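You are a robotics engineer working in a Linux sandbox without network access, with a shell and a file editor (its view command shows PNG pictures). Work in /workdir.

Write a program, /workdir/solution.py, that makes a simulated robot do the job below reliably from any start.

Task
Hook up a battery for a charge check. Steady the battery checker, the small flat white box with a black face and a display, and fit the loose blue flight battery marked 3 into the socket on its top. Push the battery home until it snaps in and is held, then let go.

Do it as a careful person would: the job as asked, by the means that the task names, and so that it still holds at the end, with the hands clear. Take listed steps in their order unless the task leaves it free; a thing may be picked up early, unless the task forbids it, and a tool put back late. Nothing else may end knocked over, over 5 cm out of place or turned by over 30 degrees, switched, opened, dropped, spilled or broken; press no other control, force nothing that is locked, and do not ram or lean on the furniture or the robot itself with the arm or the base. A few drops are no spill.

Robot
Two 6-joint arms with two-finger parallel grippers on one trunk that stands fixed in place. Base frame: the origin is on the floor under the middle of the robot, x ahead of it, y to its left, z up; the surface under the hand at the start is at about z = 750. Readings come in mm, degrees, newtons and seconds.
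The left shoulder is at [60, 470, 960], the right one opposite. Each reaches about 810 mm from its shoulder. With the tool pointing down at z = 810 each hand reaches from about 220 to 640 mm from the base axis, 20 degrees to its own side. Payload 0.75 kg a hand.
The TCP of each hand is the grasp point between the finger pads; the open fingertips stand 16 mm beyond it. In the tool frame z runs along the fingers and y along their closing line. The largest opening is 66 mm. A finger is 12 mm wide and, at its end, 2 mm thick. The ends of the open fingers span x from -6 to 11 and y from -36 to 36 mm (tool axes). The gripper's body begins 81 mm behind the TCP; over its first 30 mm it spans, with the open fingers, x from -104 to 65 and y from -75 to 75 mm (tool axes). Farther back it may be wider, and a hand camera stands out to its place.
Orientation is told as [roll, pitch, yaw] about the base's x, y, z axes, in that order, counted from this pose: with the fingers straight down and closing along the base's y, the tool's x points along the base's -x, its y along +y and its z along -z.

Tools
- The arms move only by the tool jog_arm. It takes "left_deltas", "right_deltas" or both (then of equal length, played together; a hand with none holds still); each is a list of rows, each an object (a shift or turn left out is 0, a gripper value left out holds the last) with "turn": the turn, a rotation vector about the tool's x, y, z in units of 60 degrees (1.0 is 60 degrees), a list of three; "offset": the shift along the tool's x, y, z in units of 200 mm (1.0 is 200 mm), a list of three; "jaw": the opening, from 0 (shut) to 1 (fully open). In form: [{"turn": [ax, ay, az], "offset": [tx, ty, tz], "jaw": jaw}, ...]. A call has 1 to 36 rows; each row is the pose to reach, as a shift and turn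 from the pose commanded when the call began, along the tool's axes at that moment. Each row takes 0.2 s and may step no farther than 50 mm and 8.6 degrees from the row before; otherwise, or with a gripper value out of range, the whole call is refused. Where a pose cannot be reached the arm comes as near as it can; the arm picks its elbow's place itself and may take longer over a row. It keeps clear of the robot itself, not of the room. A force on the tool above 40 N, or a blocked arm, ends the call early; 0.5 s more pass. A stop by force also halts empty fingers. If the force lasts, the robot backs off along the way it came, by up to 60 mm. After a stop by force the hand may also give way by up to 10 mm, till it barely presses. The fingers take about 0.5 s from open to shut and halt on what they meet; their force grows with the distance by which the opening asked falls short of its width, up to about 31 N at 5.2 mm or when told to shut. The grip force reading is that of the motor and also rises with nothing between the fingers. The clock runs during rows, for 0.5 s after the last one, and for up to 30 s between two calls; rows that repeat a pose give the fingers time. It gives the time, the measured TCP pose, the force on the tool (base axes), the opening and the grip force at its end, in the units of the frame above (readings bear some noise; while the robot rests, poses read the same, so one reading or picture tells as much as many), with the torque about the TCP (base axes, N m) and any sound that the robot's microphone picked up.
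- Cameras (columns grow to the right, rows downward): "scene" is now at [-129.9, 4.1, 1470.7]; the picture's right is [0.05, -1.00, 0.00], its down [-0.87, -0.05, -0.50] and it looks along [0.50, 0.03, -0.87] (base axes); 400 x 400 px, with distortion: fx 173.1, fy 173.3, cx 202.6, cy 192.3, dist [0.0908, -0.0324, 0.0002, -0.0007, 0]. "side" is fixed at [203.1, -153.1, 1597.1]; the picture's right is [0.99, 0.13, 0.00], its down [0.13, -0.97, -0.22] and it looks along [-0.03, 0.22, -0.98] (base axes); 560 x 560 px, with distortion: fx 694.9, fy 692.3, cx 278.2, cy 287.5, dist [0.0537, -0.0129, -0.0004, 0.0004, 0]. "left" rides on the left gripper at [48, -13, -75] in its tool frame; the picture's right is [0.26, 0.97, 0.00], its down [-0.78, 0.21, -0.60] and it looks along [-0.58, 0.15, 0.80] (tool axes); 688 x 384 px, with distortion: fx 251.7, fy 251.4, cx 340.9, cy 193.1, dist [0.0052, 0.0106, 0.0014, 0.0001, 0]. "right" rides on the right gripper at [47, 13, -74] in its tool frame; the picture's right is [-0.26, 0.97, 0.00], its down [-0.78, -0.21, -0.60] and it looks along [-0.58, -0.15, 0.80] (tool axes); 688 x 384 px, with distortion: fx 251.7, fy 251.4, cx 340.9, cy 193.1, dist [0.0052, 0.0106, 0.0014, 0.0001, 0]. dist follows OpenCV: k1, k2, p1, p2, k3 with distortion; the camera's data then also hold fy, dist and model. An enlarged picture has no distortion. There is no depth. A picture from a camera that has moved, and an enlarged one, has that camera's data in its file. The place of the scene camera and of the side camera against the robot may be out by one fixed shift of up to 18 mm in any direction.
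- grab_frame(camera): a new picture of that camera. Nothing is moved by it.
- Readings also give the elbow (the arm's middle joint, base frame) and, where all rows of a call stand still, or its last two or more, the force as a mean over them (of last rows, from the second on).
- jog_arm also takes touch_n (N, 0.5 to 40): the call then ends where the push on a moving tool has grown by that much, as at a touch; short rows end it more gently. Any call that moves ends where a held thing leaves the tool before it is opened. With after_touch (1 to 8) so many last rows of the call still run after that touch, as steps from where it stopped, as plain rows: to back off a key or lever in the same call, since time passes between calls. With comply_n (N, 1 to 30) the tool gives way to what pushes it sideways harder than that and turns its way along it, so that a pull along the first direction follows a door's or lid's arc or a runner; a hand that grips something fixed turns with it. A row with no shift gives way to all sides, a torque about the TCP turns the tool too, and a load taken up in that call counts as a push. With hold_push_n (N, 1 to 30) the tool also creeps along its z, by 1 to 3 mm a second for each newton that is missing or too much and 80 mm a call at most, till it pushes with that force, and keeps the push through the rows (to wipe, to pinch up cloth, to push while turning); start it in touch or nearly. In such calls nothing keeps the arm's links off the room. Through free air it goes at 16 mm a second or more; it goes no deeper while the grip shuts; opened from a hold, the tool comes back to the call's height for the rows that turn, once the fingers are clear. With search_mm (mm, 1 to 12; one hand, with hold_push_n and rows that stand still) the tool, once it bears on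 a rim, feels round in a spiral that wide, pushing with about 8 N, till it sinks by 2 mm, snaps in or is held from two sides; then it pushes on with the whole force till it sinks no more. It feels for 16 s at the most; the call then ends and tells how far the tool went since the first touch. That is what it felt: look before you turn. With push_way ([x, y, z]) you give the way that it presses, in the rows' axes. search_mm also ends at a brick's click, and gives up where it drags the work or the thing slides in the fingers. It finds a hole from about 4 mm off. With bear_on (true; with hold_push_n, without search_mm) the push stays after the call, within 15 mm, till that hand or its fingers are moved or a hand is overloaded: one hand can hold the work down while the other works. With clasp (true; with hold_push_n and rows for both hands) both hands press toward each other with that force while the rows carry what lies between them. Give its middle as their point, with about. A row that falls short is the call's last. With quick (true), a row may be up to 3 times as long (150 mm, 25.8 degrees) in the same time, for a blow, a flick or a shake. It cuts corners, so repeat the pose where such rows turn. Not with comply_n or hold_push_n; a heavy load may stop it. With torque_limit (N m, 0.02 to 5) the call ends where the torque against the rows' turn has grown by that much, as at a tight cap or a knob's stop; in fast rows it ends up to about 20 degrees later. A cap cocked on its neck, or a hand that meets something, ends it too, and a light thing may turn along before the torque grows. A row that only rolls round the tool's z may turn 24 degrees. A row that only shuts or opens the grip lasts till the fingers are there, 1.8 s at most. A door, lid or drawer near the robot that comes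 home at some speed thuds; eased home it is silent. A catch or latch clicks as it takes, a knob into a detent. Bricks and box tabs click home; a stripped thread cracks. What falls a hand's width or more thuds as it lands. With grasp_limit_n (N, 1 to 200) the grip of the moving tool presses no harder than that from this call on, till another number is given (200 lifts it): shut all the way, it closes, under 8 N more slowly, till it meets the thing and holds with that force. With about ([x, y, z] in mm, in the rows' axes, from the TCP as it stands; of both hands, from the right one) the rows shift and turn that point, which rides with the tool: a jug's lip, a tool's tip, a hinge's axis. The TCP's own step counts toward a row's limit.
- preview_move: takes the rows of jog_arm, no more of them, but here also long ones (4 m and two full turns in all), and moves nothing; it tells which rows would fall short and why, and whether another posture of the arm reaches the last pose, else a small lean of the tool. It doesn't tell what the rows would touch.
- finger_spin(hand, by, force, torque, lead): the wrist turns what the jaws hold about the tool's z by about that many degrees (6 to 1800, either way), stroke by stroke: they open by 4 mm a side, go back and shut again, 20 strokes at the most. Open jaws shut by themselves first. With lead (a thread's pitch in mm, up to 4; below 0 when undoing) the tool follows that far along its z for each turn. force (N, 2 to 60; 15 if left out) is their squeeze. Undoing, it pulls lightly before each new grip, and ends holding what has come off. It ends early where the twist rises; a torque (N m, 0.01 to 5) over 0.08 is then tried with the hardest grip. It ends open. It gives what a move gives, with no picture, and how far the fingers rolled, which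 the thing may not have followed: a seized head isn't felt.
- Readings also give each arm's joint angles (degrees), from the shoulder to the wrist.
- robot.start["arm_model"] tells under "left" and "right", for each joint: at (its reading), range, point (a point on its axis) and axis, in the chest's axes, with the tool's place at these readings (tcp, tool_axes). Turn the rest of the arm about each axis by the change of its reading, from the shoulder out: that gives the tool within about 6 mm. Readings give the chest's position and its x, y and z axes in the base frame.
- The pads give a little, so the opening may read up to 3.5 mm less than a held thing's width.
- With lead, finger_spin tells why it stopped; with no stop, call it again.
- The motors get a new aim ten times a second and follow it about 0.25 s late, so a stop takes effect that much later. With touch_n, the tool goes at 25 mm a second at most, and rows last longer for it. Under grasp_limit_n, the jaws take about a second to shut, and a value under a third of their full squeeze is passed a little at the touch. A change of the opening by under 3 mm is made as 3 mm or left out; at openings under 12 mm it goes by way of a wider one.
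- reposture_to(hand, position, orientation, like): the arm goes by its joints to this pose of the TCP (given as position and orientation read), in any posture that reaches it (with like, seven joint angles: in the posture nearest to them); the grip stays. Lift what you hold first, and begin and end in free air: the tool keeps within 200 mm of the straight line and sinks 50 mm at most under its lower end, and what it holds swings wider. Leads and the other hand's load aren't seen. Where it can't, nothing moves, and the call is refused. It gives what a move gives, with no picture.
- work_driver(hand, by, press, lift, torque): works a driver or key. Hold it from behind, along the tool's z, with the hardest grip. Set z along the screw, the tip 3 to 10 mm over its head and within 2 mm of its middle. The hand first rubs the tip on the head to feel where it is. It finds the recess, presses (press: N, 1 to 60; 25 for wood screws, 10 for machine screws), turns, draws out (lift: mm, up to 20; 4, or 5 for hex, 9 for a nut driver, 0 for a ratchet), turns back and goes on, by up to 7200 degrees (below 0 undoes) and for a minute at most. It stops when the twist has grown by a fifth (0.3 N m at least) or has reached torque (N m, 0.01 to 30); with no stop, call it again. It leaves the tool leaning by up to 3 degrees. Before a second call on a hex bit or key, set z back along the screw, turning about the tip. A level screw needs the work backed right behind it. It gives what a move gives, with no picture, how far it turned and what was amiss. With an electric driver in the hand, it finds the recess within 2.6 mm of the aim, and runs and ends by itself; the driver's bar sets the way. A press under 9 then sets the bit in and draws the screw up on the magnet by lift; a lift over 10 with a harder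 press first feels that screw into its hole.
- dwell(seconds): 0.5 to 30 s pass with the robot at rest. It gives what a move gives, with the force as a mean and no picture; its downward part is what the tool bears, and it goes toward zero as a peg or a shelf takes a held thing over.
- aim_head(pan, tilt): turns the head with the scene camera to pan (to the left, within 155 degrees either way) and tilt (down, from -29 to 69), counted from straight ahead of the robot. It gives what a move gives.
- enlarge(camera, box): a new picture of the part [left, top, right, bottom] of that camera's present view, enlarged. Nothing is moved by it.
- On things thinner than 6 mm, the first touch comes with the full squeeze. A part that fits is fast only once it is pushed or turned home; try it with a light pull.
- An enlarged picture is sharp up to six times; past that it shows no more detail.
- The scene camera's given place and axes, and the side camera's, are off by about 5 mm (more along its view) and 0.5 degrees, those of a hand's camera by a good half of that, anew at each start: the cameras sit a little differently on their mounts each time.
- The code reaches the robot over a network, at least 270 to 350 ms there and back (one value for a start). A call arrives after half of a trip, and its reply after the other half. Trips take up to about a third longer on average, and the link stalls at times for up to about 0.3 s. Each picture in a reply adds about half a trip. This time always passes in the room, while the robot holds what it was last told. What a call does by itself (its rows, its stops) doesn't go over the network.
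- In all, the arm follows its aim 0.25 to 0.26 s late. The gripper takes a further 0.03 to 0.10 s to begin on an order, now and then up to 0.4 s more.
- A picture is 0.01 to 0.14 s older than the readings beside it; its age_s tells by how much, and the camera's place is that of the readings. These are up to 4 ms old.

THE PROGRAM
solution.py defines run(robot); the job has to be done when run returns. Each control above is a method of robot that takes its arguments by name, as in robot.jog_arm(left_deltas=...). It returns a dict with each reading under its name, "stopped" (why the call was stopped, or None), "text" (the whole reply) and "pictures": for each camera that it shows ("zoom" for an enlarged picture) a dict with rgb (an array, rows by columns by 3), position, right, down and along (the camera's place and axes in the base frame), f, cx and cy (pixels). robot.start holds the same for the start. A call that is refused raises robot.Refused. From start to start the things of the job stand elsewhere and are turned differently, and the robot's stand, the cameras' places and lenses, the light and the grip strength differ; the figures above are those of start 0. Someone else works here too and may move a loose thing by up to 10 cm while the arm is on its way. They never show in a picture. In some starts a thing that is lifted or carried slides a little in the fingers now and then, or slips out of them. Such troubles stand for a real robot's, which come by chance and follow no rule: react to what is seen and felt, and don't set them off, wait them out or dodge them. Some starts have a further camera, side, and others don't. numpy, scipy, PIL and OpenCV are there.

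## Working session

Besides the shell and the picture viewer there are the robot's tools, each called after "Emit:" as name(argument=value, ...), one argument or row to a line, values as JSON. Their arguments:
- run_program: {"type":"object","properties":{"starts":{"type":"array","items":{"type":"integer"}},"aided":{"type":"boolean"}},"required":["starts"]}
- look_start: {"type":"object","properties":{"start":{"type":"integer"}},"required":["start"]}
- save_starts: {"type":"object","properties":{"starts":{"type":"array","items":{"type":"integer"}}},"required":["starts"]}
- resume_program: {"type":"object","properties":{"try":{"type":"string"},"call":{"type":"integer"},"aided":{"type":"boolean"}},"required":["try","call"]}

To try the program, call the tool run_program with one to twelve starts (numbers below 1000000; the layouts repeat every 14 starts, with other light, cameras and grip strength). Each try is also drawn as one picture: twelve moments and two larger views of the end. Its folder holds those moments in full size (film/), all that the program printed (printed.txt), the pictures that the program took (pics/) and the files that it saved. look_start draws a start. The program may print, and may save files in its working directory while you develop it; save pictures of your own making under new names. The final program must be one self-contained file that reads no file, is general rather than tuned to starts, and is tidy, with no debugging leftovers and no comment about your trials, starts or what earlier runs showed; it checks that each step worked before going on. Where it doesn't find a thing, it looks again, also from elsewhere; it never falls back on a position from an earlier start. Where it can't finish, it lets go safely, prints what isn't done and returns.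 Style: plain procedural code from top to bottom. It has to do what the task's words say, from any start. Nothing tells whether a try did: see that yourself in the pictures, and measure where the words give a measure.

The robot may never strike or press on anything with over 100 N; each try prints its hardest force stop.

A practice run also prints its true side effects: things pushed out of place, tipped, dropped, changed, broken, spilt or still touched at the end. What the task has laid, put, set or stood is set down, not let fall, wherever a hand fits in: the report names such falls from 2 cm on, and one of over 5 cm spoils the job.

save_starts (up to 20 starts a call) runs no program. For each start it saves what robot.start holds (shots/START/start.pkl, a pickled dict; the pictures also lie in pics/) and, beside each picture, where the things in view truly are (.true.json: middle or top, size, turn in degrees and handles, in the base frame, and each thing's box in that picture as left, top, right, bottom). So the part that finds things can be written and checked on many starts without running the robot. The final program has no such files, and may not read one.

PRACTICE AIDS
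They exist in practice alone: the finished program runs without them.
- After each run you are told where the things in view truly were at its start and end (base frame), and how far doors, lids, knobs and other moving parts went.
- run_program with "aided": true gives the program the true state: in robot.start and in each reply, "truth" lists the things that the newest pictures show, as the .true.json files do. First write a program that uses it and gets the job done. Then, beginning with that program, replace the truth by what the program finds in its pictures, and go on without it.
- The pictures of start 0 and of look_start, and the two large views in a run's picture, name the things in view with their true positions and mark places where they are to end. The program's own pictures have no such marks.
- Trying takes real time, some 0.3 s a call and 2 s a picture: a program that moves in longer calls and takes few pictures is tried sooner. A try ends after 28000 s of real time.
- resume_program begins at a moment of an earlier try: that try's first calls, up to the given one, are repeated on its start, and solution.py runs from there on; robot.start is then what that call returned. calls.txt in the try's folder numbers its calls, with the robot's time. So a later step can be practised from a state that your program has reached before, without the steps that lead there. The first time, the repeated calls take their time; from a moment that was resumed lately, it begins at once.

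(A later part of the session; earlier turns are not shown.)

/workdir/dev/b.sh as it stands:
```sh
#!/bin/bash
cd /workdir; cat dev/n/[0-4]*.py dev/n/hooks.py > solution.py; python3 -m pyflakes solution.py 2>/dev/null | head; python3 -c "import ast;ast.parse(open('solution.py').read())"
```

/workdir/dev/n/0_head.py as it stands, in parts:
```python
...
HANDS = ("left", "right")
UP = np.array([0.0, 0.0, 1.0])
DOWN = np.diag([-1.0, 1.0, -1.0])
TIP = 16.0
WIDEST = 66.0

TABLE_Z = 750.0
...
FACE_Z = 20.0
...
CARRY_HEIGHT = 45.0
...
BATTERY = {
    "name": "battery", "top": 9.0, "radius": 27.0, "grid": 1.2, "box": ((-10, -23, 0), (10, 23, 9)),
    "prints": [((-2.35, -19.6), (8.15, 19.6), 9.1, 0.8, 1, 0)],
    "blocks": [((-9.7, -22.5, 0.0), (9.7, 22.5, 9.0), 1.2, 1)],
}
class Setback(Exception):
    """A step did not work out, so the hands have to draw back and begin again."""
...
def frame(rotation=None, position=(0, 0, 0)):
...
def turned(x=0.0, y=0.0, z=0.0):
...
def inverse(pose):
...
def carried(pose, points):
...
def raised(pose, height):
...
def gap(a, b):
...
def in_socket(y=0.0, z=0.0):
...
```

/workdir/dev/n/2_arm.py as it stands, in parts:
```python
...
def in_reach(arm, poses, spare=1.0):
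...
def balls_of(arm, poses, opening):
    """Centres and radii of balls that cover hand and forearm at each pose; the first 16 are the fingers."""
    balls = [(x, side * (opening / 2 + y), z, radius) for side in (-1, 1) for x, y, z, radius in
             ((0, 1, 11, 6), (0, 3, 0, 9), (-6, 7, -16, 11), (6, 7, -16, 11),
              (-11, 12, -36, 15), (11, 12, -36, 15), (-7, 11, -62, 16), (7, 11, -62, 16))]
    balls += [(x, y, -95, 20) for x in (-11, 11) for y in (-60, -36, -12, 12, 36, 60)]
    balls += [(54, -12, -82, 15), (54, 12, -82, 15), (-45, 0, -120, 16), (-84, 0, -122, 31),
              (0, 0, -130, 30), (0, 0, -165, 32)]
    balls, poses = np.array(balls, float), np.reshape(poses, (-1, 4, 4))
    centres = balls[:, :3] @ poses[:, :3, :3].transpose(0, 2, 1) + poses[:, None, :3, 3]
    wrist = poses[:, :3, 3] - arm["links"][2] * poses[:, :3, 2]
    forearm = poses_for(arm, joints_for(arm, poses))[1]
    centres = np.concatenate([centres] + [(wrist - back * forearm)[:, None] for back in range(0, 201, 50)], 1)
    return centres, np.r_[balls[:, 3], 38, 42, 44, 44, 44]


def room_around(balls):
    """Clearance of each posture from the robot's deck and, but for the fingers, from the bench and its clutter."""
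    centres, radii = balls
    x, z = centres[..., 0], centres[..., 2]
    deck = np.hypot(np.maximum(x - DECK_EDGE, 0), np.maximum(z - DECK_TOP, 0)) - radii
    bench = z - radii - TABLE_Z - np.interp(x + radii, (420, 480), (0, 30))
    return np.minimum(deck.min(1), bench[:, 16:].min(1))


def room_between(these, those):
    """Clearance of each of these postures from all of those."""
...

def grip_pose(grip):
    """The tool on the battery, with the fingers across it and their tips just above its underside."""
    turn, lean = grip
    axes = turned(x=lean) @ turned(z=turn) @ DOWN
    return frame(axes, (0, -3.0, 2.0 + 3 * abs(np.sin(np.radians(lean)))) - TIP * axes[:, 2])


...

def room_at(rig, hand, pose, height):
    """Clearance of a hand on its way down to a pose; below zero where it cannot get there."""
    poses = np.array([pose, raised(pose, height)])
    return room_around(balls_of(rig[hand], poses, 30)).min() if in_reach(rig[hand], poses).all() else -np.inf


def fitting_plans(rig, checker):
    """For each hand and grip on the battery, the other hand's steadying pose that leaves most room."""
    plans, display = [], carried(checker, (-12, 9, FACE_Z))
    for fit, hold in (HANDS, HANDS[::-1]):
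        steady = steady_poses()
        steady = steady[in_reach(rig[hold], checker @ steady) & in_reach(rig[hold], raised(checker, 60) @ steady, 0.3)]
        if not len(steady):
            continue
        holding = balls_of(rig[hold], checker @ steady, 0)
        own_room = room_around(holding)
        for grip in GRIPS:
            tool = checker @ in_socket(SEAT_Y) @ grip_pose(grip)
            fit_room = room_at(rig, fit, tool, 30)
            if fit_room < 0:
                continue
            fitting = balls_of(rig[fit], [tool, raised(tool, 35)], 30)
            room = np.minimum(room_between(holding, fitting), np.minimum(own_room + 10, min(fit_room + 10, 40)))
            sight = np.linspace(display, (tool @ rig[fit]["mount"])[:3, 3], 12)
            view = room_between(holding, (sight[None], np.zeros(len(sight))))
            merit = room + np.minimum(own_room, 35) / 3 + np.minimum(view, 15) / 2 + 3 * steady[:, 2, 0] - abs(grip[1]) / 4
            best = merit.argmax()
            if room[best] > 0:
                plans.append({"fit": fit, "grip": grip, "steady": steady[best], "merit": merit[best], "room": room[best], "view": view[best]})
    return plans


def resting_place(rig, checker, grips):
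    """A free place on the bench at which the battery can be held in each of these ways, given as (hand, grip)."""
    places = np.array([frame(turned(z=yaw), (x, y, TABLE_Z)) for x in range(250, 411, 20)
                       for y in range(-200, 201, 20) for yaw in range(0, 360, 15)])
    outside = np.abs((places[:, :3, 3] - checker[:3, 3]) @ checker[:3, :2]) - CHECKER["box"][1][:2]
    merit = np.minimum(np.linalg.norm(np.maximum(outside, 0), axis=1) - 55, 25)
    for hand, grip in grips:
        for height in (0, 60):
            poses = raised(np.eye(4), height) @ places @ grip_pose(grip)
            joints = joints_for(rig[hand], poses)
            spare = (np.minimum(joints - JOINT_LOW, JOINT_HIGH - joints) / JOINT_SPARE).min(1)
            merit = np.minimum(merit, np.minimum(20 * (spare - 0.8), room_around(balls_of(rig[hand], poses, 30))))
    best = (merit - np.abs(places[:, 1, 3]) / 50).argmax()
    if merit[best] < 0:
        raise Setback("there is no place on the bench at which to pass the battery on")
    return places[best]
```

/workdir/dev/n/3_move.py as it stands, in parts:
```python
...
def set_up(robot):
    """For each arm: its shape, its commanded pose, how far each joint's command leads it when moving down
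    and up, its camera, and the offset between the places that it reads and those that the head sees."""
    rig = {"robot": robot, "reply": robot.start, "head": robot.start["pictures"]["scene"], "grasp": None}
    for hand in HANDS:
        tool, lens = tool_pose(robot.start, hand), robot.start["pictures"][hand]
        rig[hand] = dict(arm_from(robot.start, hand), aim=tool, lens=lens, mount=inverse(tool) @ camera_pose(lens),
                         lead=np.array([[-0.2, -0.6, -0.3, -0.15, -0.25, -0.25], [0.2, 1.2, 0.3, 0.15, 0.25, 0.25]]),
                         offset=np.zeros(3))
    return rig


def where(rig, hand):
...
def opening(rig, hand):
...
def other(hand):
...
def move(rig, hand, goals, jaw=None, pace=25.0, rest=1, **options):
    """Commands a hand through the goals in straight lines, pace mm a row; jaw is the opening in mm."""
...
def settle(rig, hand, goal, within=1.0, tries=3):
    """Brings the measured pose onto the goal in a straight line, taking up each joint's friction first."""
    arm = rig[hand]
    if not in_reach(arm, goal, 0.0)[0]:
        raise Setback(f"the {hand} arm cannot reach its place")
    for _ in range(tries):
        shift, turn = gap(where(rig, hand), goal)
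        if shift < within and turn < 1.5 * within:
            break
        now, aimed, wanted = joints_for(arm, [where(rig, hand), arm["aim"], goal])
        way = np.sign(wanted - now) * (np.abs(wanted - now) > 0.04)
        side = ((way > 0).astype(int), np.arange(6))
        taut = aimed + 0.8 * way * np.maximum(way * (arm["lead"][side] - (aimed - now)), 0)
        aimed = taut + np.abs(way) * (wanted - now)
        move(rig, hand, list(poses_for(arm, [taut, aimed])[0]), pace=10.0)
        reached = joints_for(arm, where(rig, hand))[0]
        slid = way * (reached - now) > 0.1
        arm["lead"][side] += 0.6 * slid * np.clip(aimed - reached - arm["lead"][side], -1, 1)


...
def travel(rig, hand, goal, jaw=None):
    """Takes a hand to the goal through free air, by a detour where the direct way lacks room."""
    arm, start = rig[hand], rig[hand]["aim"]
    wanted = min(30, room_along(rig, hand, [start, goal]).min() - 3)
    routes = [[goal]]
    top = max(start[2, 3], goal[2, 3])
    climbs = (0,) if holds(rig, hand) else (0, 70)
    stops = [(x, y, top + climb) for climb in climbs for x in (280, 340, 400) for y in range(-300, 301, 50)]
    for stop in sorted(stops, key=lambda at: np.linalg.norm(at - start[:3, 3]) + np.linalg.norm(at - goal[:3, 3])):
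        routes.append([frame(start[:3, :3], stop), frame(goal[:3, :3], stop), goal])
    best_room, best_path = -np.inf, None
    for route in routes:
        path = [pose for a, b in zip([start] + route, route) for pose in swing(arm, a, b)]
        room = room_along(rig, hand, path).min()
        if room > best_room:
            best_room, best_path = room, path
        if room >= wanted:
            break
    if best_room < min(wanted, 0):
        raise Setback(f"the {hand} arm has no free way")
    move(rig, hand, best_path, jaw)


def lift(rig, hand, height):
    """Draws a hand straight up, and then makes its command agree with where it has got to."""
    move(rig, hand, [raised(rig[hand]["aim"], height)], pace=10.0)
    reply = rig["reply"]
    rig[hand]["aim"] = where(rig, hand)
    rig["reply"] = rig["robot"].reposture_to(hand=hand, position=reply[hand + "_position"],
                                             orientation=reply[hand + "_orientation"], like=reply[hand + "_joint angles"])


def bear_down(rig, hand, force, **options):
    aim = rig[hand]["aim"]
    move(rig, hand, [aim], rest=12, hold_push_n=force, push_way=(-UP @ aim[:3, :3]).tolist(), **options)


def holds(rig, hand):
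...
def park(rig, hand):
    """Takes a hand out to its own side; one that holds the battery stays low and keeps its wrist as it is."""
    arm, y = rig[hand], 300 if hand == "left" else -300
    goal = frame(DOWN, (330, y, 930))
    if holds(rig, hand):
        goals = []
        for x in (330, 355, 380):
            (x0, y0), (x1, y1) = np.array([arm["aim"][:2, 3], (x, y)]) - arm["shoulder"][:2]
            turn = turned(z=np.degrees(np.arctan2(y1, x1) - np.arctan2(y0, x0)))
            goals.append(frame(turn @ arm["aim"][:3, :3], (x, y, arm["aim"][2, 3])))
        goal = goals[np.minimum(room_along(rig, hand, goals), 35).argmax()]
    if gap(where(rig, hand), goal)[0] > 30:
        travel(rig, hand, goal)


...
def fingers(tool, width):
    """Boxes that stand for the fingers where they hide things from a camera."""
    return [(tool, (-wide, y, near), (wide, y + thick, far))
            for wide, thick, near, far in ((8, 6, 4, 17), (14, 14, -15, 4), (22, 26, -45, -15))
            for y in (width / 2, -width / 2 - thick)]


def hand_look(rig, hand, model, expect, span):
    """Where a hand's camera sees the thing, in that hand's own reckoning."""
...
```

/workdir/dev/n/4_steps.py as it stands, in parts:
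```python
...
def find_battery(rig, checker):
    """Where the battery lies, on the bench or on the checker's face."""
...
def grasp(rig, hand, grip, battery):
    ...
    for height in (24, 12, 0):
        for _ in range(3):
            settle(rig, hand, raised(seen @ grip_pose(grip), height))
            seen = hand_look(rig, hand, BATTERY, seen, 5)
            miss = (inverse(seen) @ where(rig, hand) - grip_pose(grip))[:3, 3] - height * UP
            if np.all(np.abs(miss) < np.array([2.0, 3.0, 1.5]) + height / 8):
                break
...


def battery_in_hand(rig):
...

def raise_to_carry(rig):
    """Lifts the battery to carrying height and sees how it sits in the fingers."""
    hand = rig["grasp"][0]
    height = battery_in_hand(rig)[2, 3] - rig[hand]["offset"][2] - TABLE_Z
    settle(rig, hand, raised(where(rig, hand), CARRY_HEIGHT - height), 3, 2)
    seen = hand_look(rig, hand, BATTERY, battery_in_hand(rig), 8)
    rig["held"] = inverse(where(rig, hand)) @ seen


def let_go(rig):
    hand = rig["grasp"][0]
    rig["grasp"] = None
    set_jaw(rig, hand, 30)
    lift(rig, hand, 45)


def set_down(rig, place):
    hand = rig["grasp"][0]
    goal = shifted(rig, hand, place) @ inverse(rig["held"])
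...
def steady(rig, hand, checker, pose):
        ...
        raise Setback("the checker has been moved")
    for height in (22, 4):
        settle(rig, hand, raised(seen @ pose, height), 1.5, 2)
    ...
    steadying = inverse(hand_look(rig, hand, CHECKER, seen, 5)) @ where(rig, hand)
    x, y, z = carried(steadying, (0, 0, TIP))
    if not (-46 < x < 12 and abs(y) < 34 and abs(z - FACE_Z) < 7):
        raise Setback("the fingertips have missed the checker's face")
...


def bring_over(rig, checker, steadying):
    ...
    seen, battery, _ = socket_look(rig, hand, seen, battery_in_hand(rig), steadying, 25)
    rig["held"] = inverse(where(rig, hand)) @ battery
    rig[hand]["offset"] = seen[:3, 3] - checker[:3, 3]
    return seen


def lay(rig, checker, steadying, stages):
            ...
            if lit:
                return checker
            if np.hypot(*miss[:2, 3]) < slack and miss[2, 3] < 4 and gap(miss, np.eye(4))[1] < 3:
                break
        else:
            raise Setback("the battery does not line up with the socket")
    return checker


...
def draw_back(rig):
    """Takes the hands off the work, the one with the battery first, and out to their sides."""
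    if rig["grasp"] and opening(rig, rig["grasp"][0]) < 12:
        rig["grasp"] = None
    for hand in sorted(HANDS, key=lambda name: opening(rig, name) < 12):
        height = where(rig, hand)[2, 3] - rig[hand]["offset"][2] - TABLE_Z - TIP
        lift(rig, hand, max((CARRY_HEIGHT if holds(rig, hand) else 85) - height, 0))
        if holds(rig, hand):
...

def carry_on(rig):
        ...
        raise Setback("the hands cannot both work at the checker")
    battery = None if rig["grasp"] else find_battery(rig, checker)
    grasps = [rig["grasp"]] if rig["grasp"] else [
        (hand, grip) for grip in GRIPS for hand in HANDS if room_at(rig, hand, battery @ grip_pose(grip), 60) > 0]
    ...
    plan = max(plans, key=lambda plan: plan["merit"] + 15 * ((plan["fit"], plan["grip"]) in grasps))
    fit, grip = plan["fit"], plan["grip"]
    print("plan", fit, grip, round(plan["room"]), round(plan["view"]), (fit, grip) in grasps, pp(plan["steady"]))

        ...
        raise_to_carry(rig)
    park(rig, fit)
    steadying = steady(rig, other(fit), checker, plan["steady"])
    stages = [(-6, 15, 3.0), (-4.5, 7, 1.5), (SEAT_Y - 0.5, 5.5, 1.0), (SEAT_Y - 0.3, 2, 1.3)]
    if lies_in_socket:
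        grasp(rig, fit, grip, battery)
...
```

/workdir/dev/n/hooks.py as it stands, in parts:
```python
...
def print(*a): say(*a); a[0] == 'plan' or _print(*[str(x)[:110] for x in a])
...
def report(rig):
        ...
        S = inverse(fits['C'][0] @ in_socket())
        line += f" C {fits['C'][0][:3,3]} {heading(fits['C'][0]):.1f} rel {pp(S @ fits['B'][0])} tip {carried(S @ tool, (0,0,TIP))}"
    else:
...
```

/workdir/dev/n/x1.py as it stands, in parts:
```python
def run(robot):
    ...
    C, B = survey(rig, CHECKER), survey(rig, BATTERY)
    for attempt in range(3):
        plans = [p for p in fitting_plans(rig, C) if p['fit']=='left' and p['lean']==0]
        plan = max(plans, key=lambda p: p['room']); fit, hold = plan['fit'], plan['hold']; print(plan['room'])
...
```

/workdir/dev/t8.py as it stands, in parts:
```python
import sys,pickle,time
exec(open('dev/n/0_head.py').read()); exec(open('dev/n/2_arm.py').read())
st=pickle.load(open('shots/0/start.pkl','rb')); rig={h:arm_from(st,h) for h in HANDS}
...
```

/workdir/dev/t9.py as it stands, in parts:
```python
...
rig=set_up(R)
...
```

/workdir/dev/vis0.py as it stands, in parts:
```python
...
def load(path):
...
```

```bash
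cd /workdir; cut -c1-210 runs/016_start1/trace.txt; echo; head -40 runs/016_start0/trace.txt | cut -c1-230; python3 - <<'EOF'
import json,glob
seen={}
for s in range(14):
    for f in glob.glob(f'shots/{s}/pics/*.true.json'):
        d=json.load(open(f)); 
        d=d if isinstance(d,list) else d.get('things',d)
        for t in d:
            m=t.get('middle') or t.get('top')
            if m and m[0]<620 and 'white remote' not in t['name'] and 'checker' not in t['name'] and 'number 3' not in t['name']:
                seen.setdefault((t['name'],tuple(round(v) for v in m),tuple(round(v) for v in t.get('size',[]))),set()).add(s)
for k,v in sorted(seen.items()): print(k,sorted(v))
EOF
```

```text
-- carry_on c0
0 c1 t0 scene C0.93 [326.5  31.9 751.5] [ -0.1   0.1 177.9]
1 c2 t0 scene C0.93 [325.9  31.9 752.3] [ -0.3   0.1 177.8]
2 c3 t0 scene B0.00 [287.   49.5 750. ] [ -0.    0.  171.7]
3 c4 t0 scene B0.82 [261.  159.  750.2] [  0.    0.  -89.6]
4 c5 t0 scene B0.80 [261.  159.3 750.1] [  0.    0.1 -89.6]
plan left (-90, 12) 36 24 True [-39.8  33.   34.1] [138.1 -21.1   8.1]
-- grasp c6 left (-90, 12)
5 c9 t22 left B0.63 [239.8 153.2 748.9] [ -0.3  -0.6 -89.1] tip [-4.3 21.7 68.6]
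6 c13 t28 left B1.00 [243.3 155.1 748.3] [ -2.   -0.4 -88.9] tip [ 0.4 -7.6 26.2]
7 c17 t34 left B1.00 [244.3 154.7 748.7] [ -2.1  -0.6 -88.9] tip [-1.7 -4.  13.8]
8 c21 t39 left B1.00 [245.1 154.8 748.6] [ -2.1  -0.6 -88.8] tip [ 1.1 -3.3  2.8]
-- raise_to_carry c22
9 c25 t45 left B0.99 [245.2 152.1 795.2] [ -2.   -0.7 -89. ] tip [-0.1 -4.6  2.4]
-- steady c26 right
10 c28 t53 right C0.19 [344.   63.4 737.3] [ -0.4  -0.1 176. ] tip [-19.2  55.7  95.5]
11 c29 t53 right C0.82 [349.7  83.7 749.8] [ -0.7  -2.  176.2] tip [-11.8  76.1  84. ]
Setback: the checker has been moved
-- draw_back c29
-- raise_to_carry c31
12 c34 t61 left B1.00 [334.7 304.3 791.1] [ -2.9  -1.4 -60.6] tip [-0.8 -4.8  2.4]
-- carry_on c37
13 c38 t68 scene C0.93 [356.2  90.8 751.1] [  -0.3    0.1 -179.1]
14 c39 t68 scene C0.91 [355.4  90.5 752. ] [  -0.4    0.1 -179.1]
plan left (-90, 12) 33 23 True [-37.   34.1  34.1] [-160.5  -42.5 -102.7]
-- steady c39 right
15 c41 t76 right C0.80 [347.8  85.1 754.6] [ -1.   -1.3 176.2] tip [-39.3  19.6  65.1]
16 c44 t81 right C1.00 [348.9  83.6 752.8] [ -0.3  -1.9 176.5] tip [-30.5  23.7  37.6]
17 c47 t86 right C0.89 [349.9  83.4 753.1] [  0.   -1.7 176.3] tip [-33.4  22.9  26.1]
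18 c49 t90 right C0.91 [349.7  83.3 753.1] [  0.1  -1.8 176.4] tip [-37.8  14.6  20.9]
-- bring_over c49
19 c52 t101 left C0.77 B0.96 C [342.5  85.3 751.3] -179.0 rel [ 20.1 -41.8  19. ] [-2.4  0.2 -0.4] tip [ 19.6 -45.7  21.3] F [ 5.6 -8.6  4. ]
-- lay c52
20 c55 t106 left C0.88 B0.98 C [343.1  85.2 751.4] -179.1 rel [ 2.8 -7.  10.5] [-0.7 -0.2  0. ] tip [  1.9 -10.3  13.2] F [-0.8  2.1 -4.9]
21 c58 t110 left C0.90 B0.97 C [343.3  85.5 751.2] -179.1 rel [-0.2 -2.9  7.3] [ 0.  -0.1  0.1] tip [-1.1 -6.6 10. ] F [ 9.6 -9.8  2.4]
22 c61 t114 left C0.87 B0.99 C [343.6  85.6 751.7] -179.0 rel [ 0.5 -6.2  4.4] [-0.1 -0.4 -0.1] tip [-0.3 -9.8  7. ] F [-7.   7.9 -3.2]
23 c64 t118 left C0.89 B0.98 C [343.5  85.6 751.6] -179.1 rel [ 0.8 -5.   5.7] [-0.4 -0.3  0.4] tip [ 0.4 -9.   7.8] F [ 2.2 -3.9 -6.1]
24 c67 t121 left C0.89 B0.92 C [343.4  85.7 751.2] -179.1 rel [ 1.  -2.5  5. ] [ 0.3 -0.  -0. ] tip [ 0.1 -6.2  7.9] F [  5.1 -10.    4.4]
25 c70 t125 left C0.90 B0.93 C [343.6  85.7 751.4] -179.1 rel [-0.3 -2.5  5.3] [0.  0.2 0. ] tip [-1.  -6.1  8.1] F [ 8.3 -9.6  1.8]
26 c73 t129 left C0.91 B0.97 C [343.7  85.4 751.3] -178.6 rel [-0.4 -2.1  2.7] [-0.1 -0.1 -0.9] tip [-1.  -5.4  5.5] F [ 4.7 -3.7  3.3]
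-- push_home c73
27 c74 t129 left C0.92 B0.98 C [343.7  85.5 751.3] -178.6 rel [-0.3 -2.1  2.6] [ 0.1 -0.  -0.9] tip [-1.  -5.4  5.4] F [ 4.7 -3.7  3.3]
28 c76 t132 left C0.92 B0.97 C [344.1  85.4 751.1] -178.6 rel [-0.5 -1.7  1.9] [ 0.2 -0.2 -0.9] tip [-1.2 -5.3  4.3] F [ 2.8 -1.6  8.9]
   ! 77 ['heard: snap']
29 c78 t134 left C0.95 B0.94 C [344.9  84.5 751. ] -178.4 rel [ 0.3 -1.8  0.4] [ 0.  -0.2 -0.9] tip [-0.6 -5.8  3.3] F [ 6.3 -6.3 15.7] LIT
30 c82 t140 left C0.92 B1.00 C [338.6  85.6 751.6] -179.8 rel [-0.1 -1.7  0.4] [-0.2 -1.7 -1.6] tip [ -2.4 -11.5  22.4] F [-0.2  0.5  3.2] LIT
-- draw_back c82
The battery is home and held; the display is lit.
cpu 16

-- carry_on c0
0 c1 t0 scene C0.88 [ 255.2 -105.7  751.9] [ -0.2   0.1 119.2]
1 c2 t0 scene C0.94 [ 254.4 -105.7  753.6] [ -0.5   0.2 119.2]
2 c3 t0 scene B0.63 [306.3 108.8 750.1] [ -0.    0.  -90.7]
3 c4 t0 scene B0.65 [306.4 109.  750.1] [  0.    0.  -90.3]
plan left (90, 34) 40 24 True [-45.5  23.   34.1] [134.4   7.2  97. ]
-- grasp c5 left (90, 34)
4 c7 t14 left B1.00 [295.2  93.4 747.5] [ -0.3  -1.3 -89.7] tip [-12.1  12.7  72. ]
5 c11 t20 left B0.97 [294.3  94.4 747.1] [  0.1  -2.6 -89.5] tip [ 3.  -1.5 27.2]
6 c14 t24 left B0.93 [293.9  94.7 747.2] [ -0.4  -2.4 -89.5] tip [ 0.5 -2.5 15.5]
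7 c18 t29 left B0.89 [294.2  94.5 747.2] [ -0.4  -2.2 -89.6] tip [ 0.5 -2.6  8. ]
8 c22 t34 left B0.89 [294.3  94.6 747. ] [ -0.4  -2.3 -89.6] tip [ 1.3 -2.6  8.2]
   ! 25 ['stops so far: 1, the hardest at 45 N', 'stopped in row 3 (left hand): the force on the tool passed its limit at 45 N (the readings are from after the stop); the commanded pose is now the measured one']
Setback: the left arm was held up (stopped in row 3 (left hand): the force on the tool passed its limit at 45 N (the readings are from after the stop); the commanded pose is now the measured one)
-- draw_back c25
   ! 26 ['stops so far: 1, the hardest at 45 N']
-- carry_on c30
9 c31 t48 scene C0.88 [ 255.2 -105.7  751.9] [ -0.2   0.1 119.2]
10 c32 t48 scene C0.95 [ 254.4 -105.7  753.6] [ -0.5   0.2 119.2]
11 c33 t48 scene B0.62 [306.4 108.8 750.1] [ -0.    0.  -90.7]
12 c34 t48 scene B0.65 [306.4 109.  750.1] [ -0.    0.  -90.4]
plan left (90, 34) 40 24 True [-45.5  23.   34.1] [134.4   7.2  97. ]
-- grasp c34 left (90, 34)
13 c36 t60 left B1.00 [295.3  93.8 748.1] [ -0.2  -1.5 -89.6] tip [-18.9   6.8  62.8]
14 c40 t65 left B0.97 [294.6  94.5 747.2] [  0.2  -2.3 -89.5] tip [-1.3 -3.9 24.2]
15 c44 t70 left B0.93 [294.6  94.  747.1] [ -0.5  -2.2 -89.8] tip [ 0.2 -4.1 13.4]
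16 c48 t76 left B0.91 [294.9  94.2 747. ] [ -0.6  -2.3 -89.8] tip [ 2.9 -3.7  8.3]
   ! 50 ['stops so far: 2, the hardest at 45 N', 'stopped in row 3 (left hand): the force on the tool passed its limit at 45 N (the readings are from after the stop); the commanded pose is now the measured one']
Setback: the left arm was held up (stopped in row 3 (left hand): the force on the tool passed its limit at 45 N (the readings are from after the stop); the commanded pose is now the measured one)
-- draw_back c50
   ! 51 ['stops so far: 2, the hardest at 45 N']
-- carry_on c55
17 c56 t89 scene C0.88 [ 255.2 -105.7  751.9] [ -0.2   0.1 119.2]
18 c57 t89 scene C0.94 [ 254.4 -105.7  753.6] [ -0.5   0.2 119.2]
19 c58 t89 scene B0.63 [307.  108.3 750.1] [  0.   0. -91.]
20 c59 t89 scene B0.64 [307.  108.5 750.1] [  0.    0.  -90.7]
plan left (90, 34) 40 24 True [-45.5  23.   34.1] [134.4   7.2  97. ]
-- grasp c59 left (90, 34)
21 c61 t100 left B1.00 [295.8  93.3 747.9] [ -0.3  -1.4 -89.8] tip [-18.9   6.9  61. ]
22 c65 t105 left B0.97 [294.9  94.1 747.3] [  0.   -2.5 -89.8] tip [ 2.8 -2.2 26.4]
```

```bash
cd /workdir; python3 dev/mont.py dev/a.png 3 600 runs/016_start1/note019.jpg runs/016_start1/note025.jpg runs/016_start1/note030.jpg runs/016_start1/note018.jpg runs/016_start0/note006.jpg runs/016_start0/note008.jpg; ls runs/016_start0/film; cat shots/1/pics/000_scene.true.json | head -c 600
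```

```text
00_0s.png
01_26s.png
02_47s.png
03_76s.png
04_100s.png
05_126s.png
06_159s.png
07_200s.png
08_250s.png
09_327s.png
10_406s.png
11_488s.png
{"time_s": 0.0, "things": [{"name": "battery checker", "centre": [314.0, 24.0, 764.0], "size": [95.0, 70.0, 29.0], "yaw": 177.0, "tilt": 0, "foot_top_z": [750.0, 779.0], "box": [166, 183, 182, 202]}, {"name": "white remote elevator stick", "centre": [465.0, 280.0, 803.0], "handles": [[465.0, 280.0, 805.0]], "moves": "turns", "axis": [0.08, -1.0, 0.0], "pivot": [465.0, 280.0, 780.0], "now": 0.0, "shut_open": [0.0, 22.0]}, {"name": "white remote left steering trim button", "centre": [445.0, 293.0, 786.0], "handles": [[445.0, 293.0, 787.0]], "moves": "slides", "axis": [0.0, 0.0, -1.0], "now": -0.
```

View /workdir/dev/a.png

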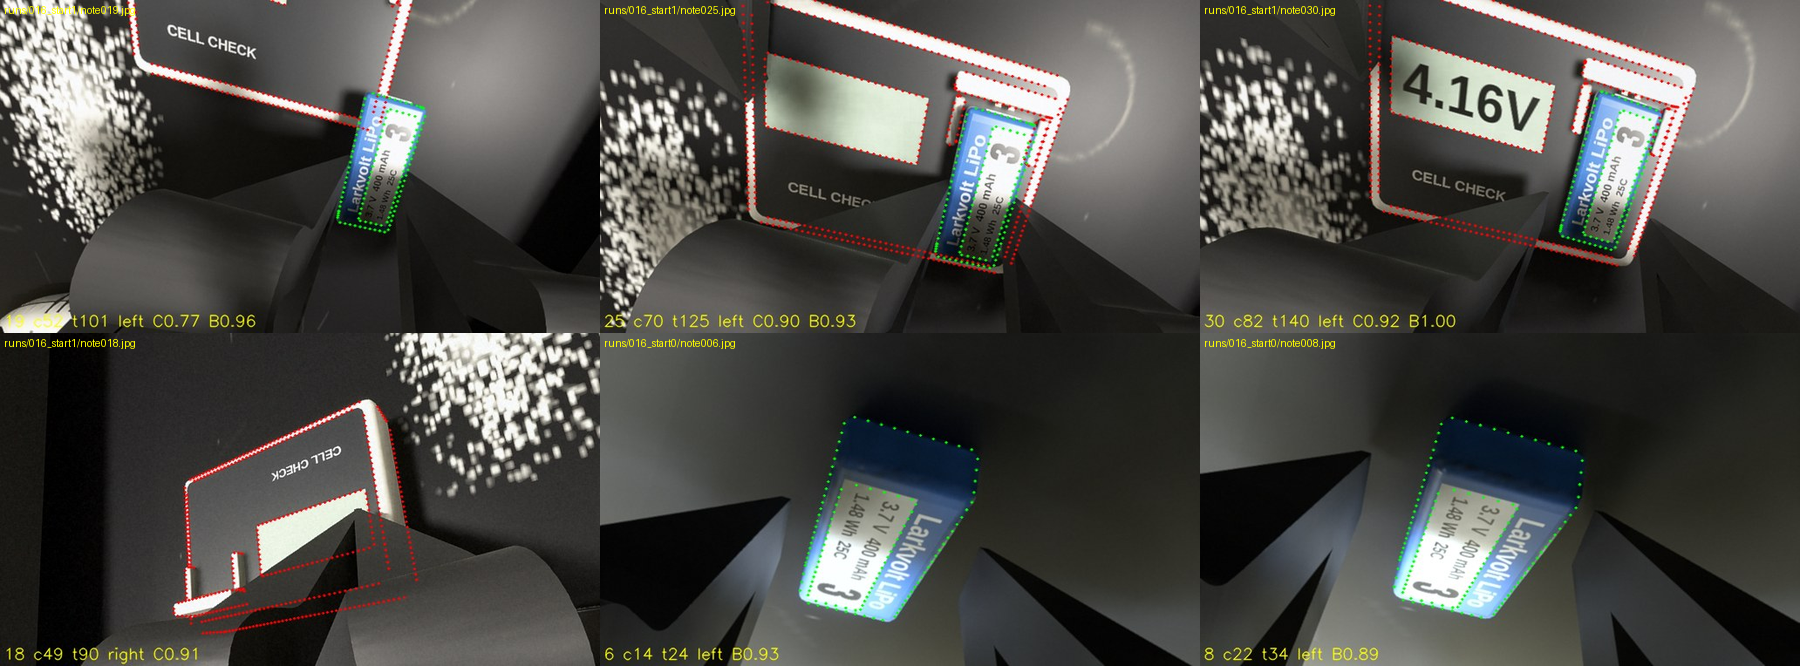

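```bash
cd /workdir; python3 - <<'EOF'
import json,glob
seen={}
for s in range(14):
    for f in glob.glob(f'shots/{s}/pics/*.true.json'):
        for t in json.load(open(f))['things']:
            m=t.get('centre')
            if m and m[0]<640 and 'white remote' not in t['name'] and 'checker' not in t['name'] and 'button' not in t['name']:
                seen.setdefault((t['name'],tuple(round(v) for v in m),tuple(round(v) for v in t.get('size',[])),t.get('yaw')),set()).add(s)
for k,v in sorted(seen.items()): print(k,sorted(v))
EOF
grep -c . runs/016_start0/trace.txt; grep -n -B3 -A3 "out of reach" runs/016_start0/trace.txt | cut -c1-250 | head -20
```

```text
('balsa sheet', (540, -380, 753), (200, 75, 6), -96.0) [5, 11]
('balsa sheet', (540, -330, 753), (200, 75, 6), -96.0) [0, 3, 6]
('balsa sheet', (540, -280, 753), (200, 75, 6), -96.0) [4, 10, 12]
('balsa sheet', (590, -380, 753), (200, 75, 6), -96.0) [8]
('balsa sheet', (590, -330, 753), (200, 75, 6), -96.0) [13]
('bench scale', (560, -150, 759), (170, 220, 18), -90.0) [5, 11]
('bench scale', (560, -100, 759), (170, 220, 18), -90.0) [0, 3, 6, 9]
('bench scale', (560, -50, 759), (170, 220, 18), -90.0) [4, 10, 12]
('bench scale', (610, -150, 759), (170, 220, 18), -90.0) [8]
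('bench scale', (610, -100, 759), (170, 220, 18), -90.0) [13]
('number 3 flight battery', (300, 50, 754), (20, 46, 9), -90.0) [5, 11]
('number 3 flight battery', (300, 100, 754), (20, 46, 9), -90.0) [0, 3, 6, 9]
('number 3 flight battery', (300, 150, 754), (20, 46, 9), -90.0) [4, 10, 12]
('number 3 flight battery', (350, 50, 754), (20, 46, 9), -90.0) [8]
('number 3 flight battery', (350, 100, 754), (20, 46, 9), -90.0) [13]
('port propeller', (613, 616, 795), (), None) [4]
('remote control', (438, 324, 768), (157, 107, 35), -85.0) [1]
('remote control', (488, 224, 768), (157, 107, 35), -85.0) [2, 5, 11]
('remote control', (488, 274, 768), (157, 107, 35), -85.0) [0, 3, 6, 7, 9]
('remote control', (488, 324, 768), (157, 107, 35), -85.0) [4, 10, 12]
('remote control', (538, 224, 768), (157, 107, 35), -85.0) [8]
('remote control', (538, 274, 768), (157, 107, 35), -85.0) [13]
181
68-36 c108 t178 left B0.97 [295.   94.  747.2] [  0.2  -2.4 -89.8] tip [ 1.8 -1.3 27.9]
69-37 c112 t183 left B0.95 [294.7  93.9 746.9] [ -0.3  -2.4 -89.8] tip [ 1.8 -2.2 16.1]
70-38 c116 t188 left B0.91 [294.4  94.2 747. ] [ -0.6  -2.3 -89.9] tip [ 2.5 -0.8  8.4]
71:   ! 119 ["left hand out of reach, approached as far as the arm can: row 2 (row 2: the arm would meet the robot's body; short by 3.0 mm and 0.0 degrees)", 'stops so far: 4, the hardest at 45 N']
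72:Setback: the left arm was held up (out of reach)
73--- draw_back c119
74-   ! 120 ['stops so far: 4, the hardest at 45 N']
75--- carry_on c124
--
145-78 c245 t396 left B0.88 [294.1 102.9 747.6] [  0.9  -2.  -97.4] tip [ 0.3 -4.3 14.3]
146-79 c249 t401 left B0.90 [293.8 103.  746.8] [ -0.6  -2.2 -97.1] tip [ 3.3 -1.7  8.4]
147-80 c253 t406 left B0.88 [293.8 102.7 746.9] [ -0.5  -2.2 -97.1] tip [ 3.2 -1.4  8.1]
148:   ! 255 ["left hand out of reach, approached as far as the arm can: row 2 (row 2: the arm would meet the robot's body; short by 4.0 mm and 1.0 degrees)", 'stops so far: 8, the hardest at 51 N']
149:Setback: the left arm was held up (out of reach)
150--- draw_back c255
151-   ! 256 ['stops so far: 8, the hardest at 51 N']
152--- carry_on c260
```

```bash
cd /workdir; python3 - <<'EOF'
s=open('dev/n/0_head.py').read()
s=s.replace("TIP = 16.0\n","TIP = np.array([5.0, 0.0, 16.0])\nTIP_HALF_WIDTH = 6.0\n")
open('dev/n/0_head.py','w').write(s)

s=open('dev/n/2_arm.py').read()
s=s.replace("((0, 1, 11, 6), (0, 3, 0, 9), (-6, 7, -16, 11), (6, 7, -16, 11),","((5, 1, 12, 6), (3, 3, 0, 9), (-5, 7, -16, 11), (7, 7, -16, 11),")
s=s.replace('''    x, z = centres[..., 0], centres[..., 2]
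''','''    x, y, z = np.moveaxis(centres, -1, 0)
''')
s=s.replace('''    bench = z - radii - TABLE_Z - np.interp(x + radii, (420, 480), (0, 30))
''','''    clutter = np.interp(x + radii, (380, 450), (0, 1)) * np.interp(y + radii, (110, 170), (22, 65))
    bench = z - radii - TABLE_Z - clutter
''')
a=s.index('def grip_pose'); b=s.index('def room_at')
s=s[:a]+'''def fingertips_at(axes, spot):
    """The tool pose with these axes that has the fingertips over a spot and their lowest corner at its height."""
    return frame(axes, spot + UP * TIP_HALF_WIDTH * abs(axes[2, 0]) - axes @ TIP)


def grip_pose(grip):
    """The tool on the battery, with the fingers across it and their tips just above its underside."""
    turn, lean = grip
    return fingertips_at(turned(x=lean) @ turned(z=turn) @ DOWN, (0, -3.0, 2.0))


def steady_poses():
    """Ways to press the shut fingertips on the checker's face, with space to skid and the camera well above it."""
    way, lean, roll = np.mgrid[0:360:15, 22:55:8, 0:360:20].reshape(3, -1)
    poses = []
    for axes in Rotation.from_euler("ZYZ", np.c_[way, lean, roll], degrees=True).as_matrix() @ DOWN:
        for spot in ((-34, -21), (-34, 22), (-14, -21), (-14, 22), (1, -23), (0, 23)):
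            x, y = spot + 14 * axes[:2, 2]
            if (axes @ (48, 0, -91))[2] > 52 and -39 < x < 7 and abs(y) < 27:
                poses.append(fingertips_at(axes, (*spot, FACE_Z)))
    return np.array(poses)


'''+s[b:]
s=s.replace('''    plans, display = [], carried(checker, (-12, 9, FACE_Z))
    for fit, hold in (HANDS, HANDS[::-1]):
        steady = steady_poses()
        steady = steady[in_reach(rig[hold], checker @ steady) & in_reach(rig[hold], raised(checker, 60) @ steady, 0.3)]''','''    plans, display, poses = [], carried(checker, (-12, 9, FACE_Z)), steady_poses()
    for fit, hold in (HANDS, HANDS[::-1]):
        steady = poses[in_reach(rig[hold], checker @ poses) & in_reach(rig[hold], raised(checker, 60) @ poses, 0.3)]''')
s=s.replace("room = np.minimum(room_between(holding, fitting), np.minimum(own_room + 10, min(fit_room + 10, 40)))","room = np.minimum(room_between(holding, fitting), np.minimum(own_room, fit_room) + 10)")
s=s.replace("merit = room + np.minimum(own_room, 35) / 3 + np.minimum(view, 15) / 2 + 3 * steady[:, 2, 0] - abs(grip[1]) / 4","""merit = (np.interp(room, (-50, 22, 40), (-50, 22, 27)) + np.minimum(own_room, 35) / 5 + np.minimum(view, 15) / 2
                     + 3 * steady[:, 2, 0] - abs(grip[1]) / 3)""")
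s=s.replace("for x in range(250, 411, 20)\n                       for y in range(-200, 201, 20)","for x in range(250, 391, 20)\n                       for y in range(-200, 141, 20)")
open('dev/n/2_arm.py','w').write(s)

s=open('dev/n/3_move.py').read()
s=s.replace('''        if shift < within and turn < 1.5 * within:
            break
''','''        bears_down = arm["aim"][2, 3] + 12 < where(rig, hand)[2, 3] > goal[2, 3]
        if bears_down or (shift < within and turn < 1.5 * within):
            break
''')
s=s.replace("for x in (280, 340, 400)","for x in (280, 325, 370)")
s=s.replace('''    move(rig, hand, [raised(rig[hand]["aim"], height)], pace=10.0)
''','''    aim = rig[hand]["aim"]
    move(rig, hand, [raised(aim, height + max(where(rig, hand)[2, 3] - aim[2, 3], 0))], pace=10.0)
''')
s=s.replace('300 if hand == "left" else -300','280 if hand == "left" else -280').replace("for x in (330, 355, 380):","for x in (315, 335, 355):")
s=s.replace("for wide, thick, near, far in ((8, 6, 4, 17), (14, 14, -15, 4), (22, 26, -45, -15))","for wide, thick, near, far in ((12, 6, 4, 17), (15, 14, -15, 4), (22, 26, -45, -15))")
s=s.replace('"grasp": None}','"grasp": None, "fit": "left"}')
open('dev/n/3_move.py','w').write(s)

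s=open('dev/n/4_steps.py').read()
s=s.replace('''        for _ in range(3):
            settle(rig, hand, raised(seen @ grip_pose(grip), height))
''','''        for _ in range(3):
            settle(rig, hand, raised(seen @ grip_pose(grip), height), 1 + height / 12, 2)
''')
s=s.replace("np.array([2.0, 3.0, 1.5]) + height / 8","np.array([2.0, 3.0, 1.2 + 1.2 * attempt]) + height / 8").replace('''        for _ in range(3):
            settle(rig, hand, raised(seen @ grip_pose''','''        for attempt in range(3):
            settle(rig, hand, raised(seen @ grip_pose''')
a=s.index('def raise_to_carry'); b=s.index('def let_go')
s=s[:a]+'''def raise_to_carry(rig):
    hand = rig["grasp"][0]
    height = battery_in_hand(rig)[2, 3] - rig[hand]["offset"][2] - TABLE_Z
    settle(rig, hand, raised(where(rig, hand), CARRY_HEIGHT - height), 3, 2)


def sits_well(rig):
    """Sees how the battery sits in the fingers; false where it has slid too far to be fitted like that."""
    hand, grip = rig["grasp"]
    try:
        rig["held"] = inverse(where(rig, hand)) @ hand_look(rig, hand, BATTERY, battery_in_hand(rig), 8)
    except Setback:
        return False
    slide = inverse(grip_pose(grip) @ rig["held"])
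    return -12 < slide[1, 3] < 7 and gap(slide, np.eye(4))[1] < 12


'''+s[b:]
s=s.replace("lift(rig, hand, 45)","lift(rig, hand, 35)")
s=s.replace("for height in (22, 4):","for height in (24, 6):")
s=s.replace("x, y, z = carried(steadying, (0, 0, TIP))","x, y, z = carried(steadying, TIP)").replace("abs(z - FACE_Z) < 7","-5 < z - FACE_Z < 10")
s=s.replace('''    """Takes the hands off the work, the one with the battery first, and out to their sides."""''','''    """Takes the hands off the work, the fitting hand first, and out to their sides."""''')
s=s.replace('''    for hand in sorted(HANDS, key=lambda name: opening(rig, name) < 12):
        height = where(rig, hand)[2, 3] - rig[hand]["offset"][2] - TABLE_Z - TIP
''','''    for hand in (rig["fit"], other(rig["fit"])):
        height = carried(where(rig, hand), TIP)[2] - rig[hand]["offset"][2] - TABLE_Z
''')
s=s.replace("(CARRY_HEIGHT if holds(rig, hand) else 85)","(CARRY_HEIGHT if holds(rig, hand) else 75)")
s=s.replace('''    battery = None if rig["grasp"] else find_battery(rig, checker)
''','''    if rig["grasp"] and not sits_well(rig):
        set_down(rig, resting_place(rig, checker, [rig["grasp"]]))
    battery = None if rig["grasp"] else find_battery(rig, checker)
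''')
s=s.replace('''    fit, grip = plan["fit"], plan["grip"]
''','''    fit, grip = rig["fit"], _ = plan["fit"], plan["grip"]
''')
open('dev/n/4_steps.py','w').write(s)
s=open('dev/n/hooks.py').read()
s=s.replace("(0,0,TIP)","TIP")
open('dev/n/hooks.py','w').write(s)
EOF
dev/b.sh; python3 dev/t11.py
```

```text
250 -112 119 1.1s 0.0s ['l(-90, 0) 29', 'l(-90, 0) 29']
314 24 177 1.2s 0.0s ['l(-90, 12) 39', 'l(-90, 12) 39']
292 -45 5 1.3s 0.0s ['l(-90, -24) 26', 'l(-90, -12) 24']
284 -10 76 1.5s 0.0s ['l(90, -12) 34', 'l(90, -12) 34']
276 -23 129 1.2s 0.0s ['l(-90, 0) 27', 'l(-90, 0) 27']
277 -29 -74 1.3s 0.2s ['r(-90, 0) 31', 'r(-90, 0) 31 relay [390.   0.] -90']
285 -45 -21 1.0s 0.0s ['r(90, 24) 39', 'l(-90, -12) 13']
380 -37 178 0.9s 0.0s ['l(-90, 0) 27', 'l(-90, 0) 27']
264 -70 50 1.1s 0.0s ['l(-90, -12) 34', 'l(-90, -12) 34']
367 -2 56 0.6s 0.0s ['l(90, -12) 37', 'l(90, -12) 37']
349 19 -152 0.9s 0.0s ['l(90, 24) 35', 'l(90, 24) 35']
370 -35 158 0.8s 0.0s ['l(-90, 12) 39', 'l(-90, 12) 39']
299 -69 161 0.9s 0.0s ['l(-90, 12) 39', 'l(-90, 12) 39']
272 -91 132 1.2s 0.0s ['l(-90, 0) 27', 'l(-90, 0) 27']
285 -176 118 0.3s 0.3s ['r(-90, -12) 9 relay [290.   0.] 15', 'r(-90, -12) 9 relay [290.   0.] 15']
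343 -120 -23 0.5s 0.2s ['r(-90, 12) 39', 'r(-90, 12) 39 relay [270.   0.] 30']
248 -69 77 1.1s 0.0s ['l(90, -12) 34', 'l(90, -12) 34']
269 -95 -73 0.6s 0.2s ['r(-90, 0) 31', 'r(-90, 0) 31 relay [370.   0.] -90']
419 37 53 0.3s 0.0s ['l(-90, 0) 31', 'l(-90, 0) 31']
```

```bash
cd /workdir; python3 - <<'EOF'
s=open('dev/n/4_steps.py').read()
a=s.index('def sits_well'); b=s.index('def let_go')
s=s[:a]+'''def note_grip(rig, battery):
    """Takes note of how the battery sits in the fingers, which must still allow it to be fitted."""
    hand, grip = rig["grasp"]
    rig["held"] = inverse(where(rig, hand)) @ battery
    slide = inverse(grip_pose(grip) @ rig["held"])
    if not -12 < slide[1, 3] < 7 or gap(slide, np.eye(4))[1] > 12:
        raise Setback("the battery has slid in the fingers")


def sits_well(rig):
    try:
        note_grip(rig, hand_look(rig, rig["grasp"][0], BATTERY, battery_in_hand(rig), 8))
    except Setback:
        return False
    return True


'''+s[b:]
s=s.replace('''    rig["held"] = inverse(where(rig, hand)) @ battery
    rig[hand]["offset"]''','''    note_grip(rig, battery)
    rig[hand]["offset"]''')
s=s.replace('''            rig["held"] = inverse(where(rig, hand)) @ battery
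            miss = inverse(checker @ in_socket(y, z)) @ battery
            if lit:
                return checker
''','''            if lit:
                return checker
            note_grip(rig, battery)
            miss = inverse(checker @ in_socket(y, z)) @ battery
''')
s=s.replace('''    park(rig, fit)
    steadying =''','''    park(rig, fit)
    if rig["grasp"] and not sits_well(rig):
        return False
    steadying =''')
open('dev/n/4_steps.py','w').write(s)
EOF
dev/b.sh
```

```text
(no output)
```

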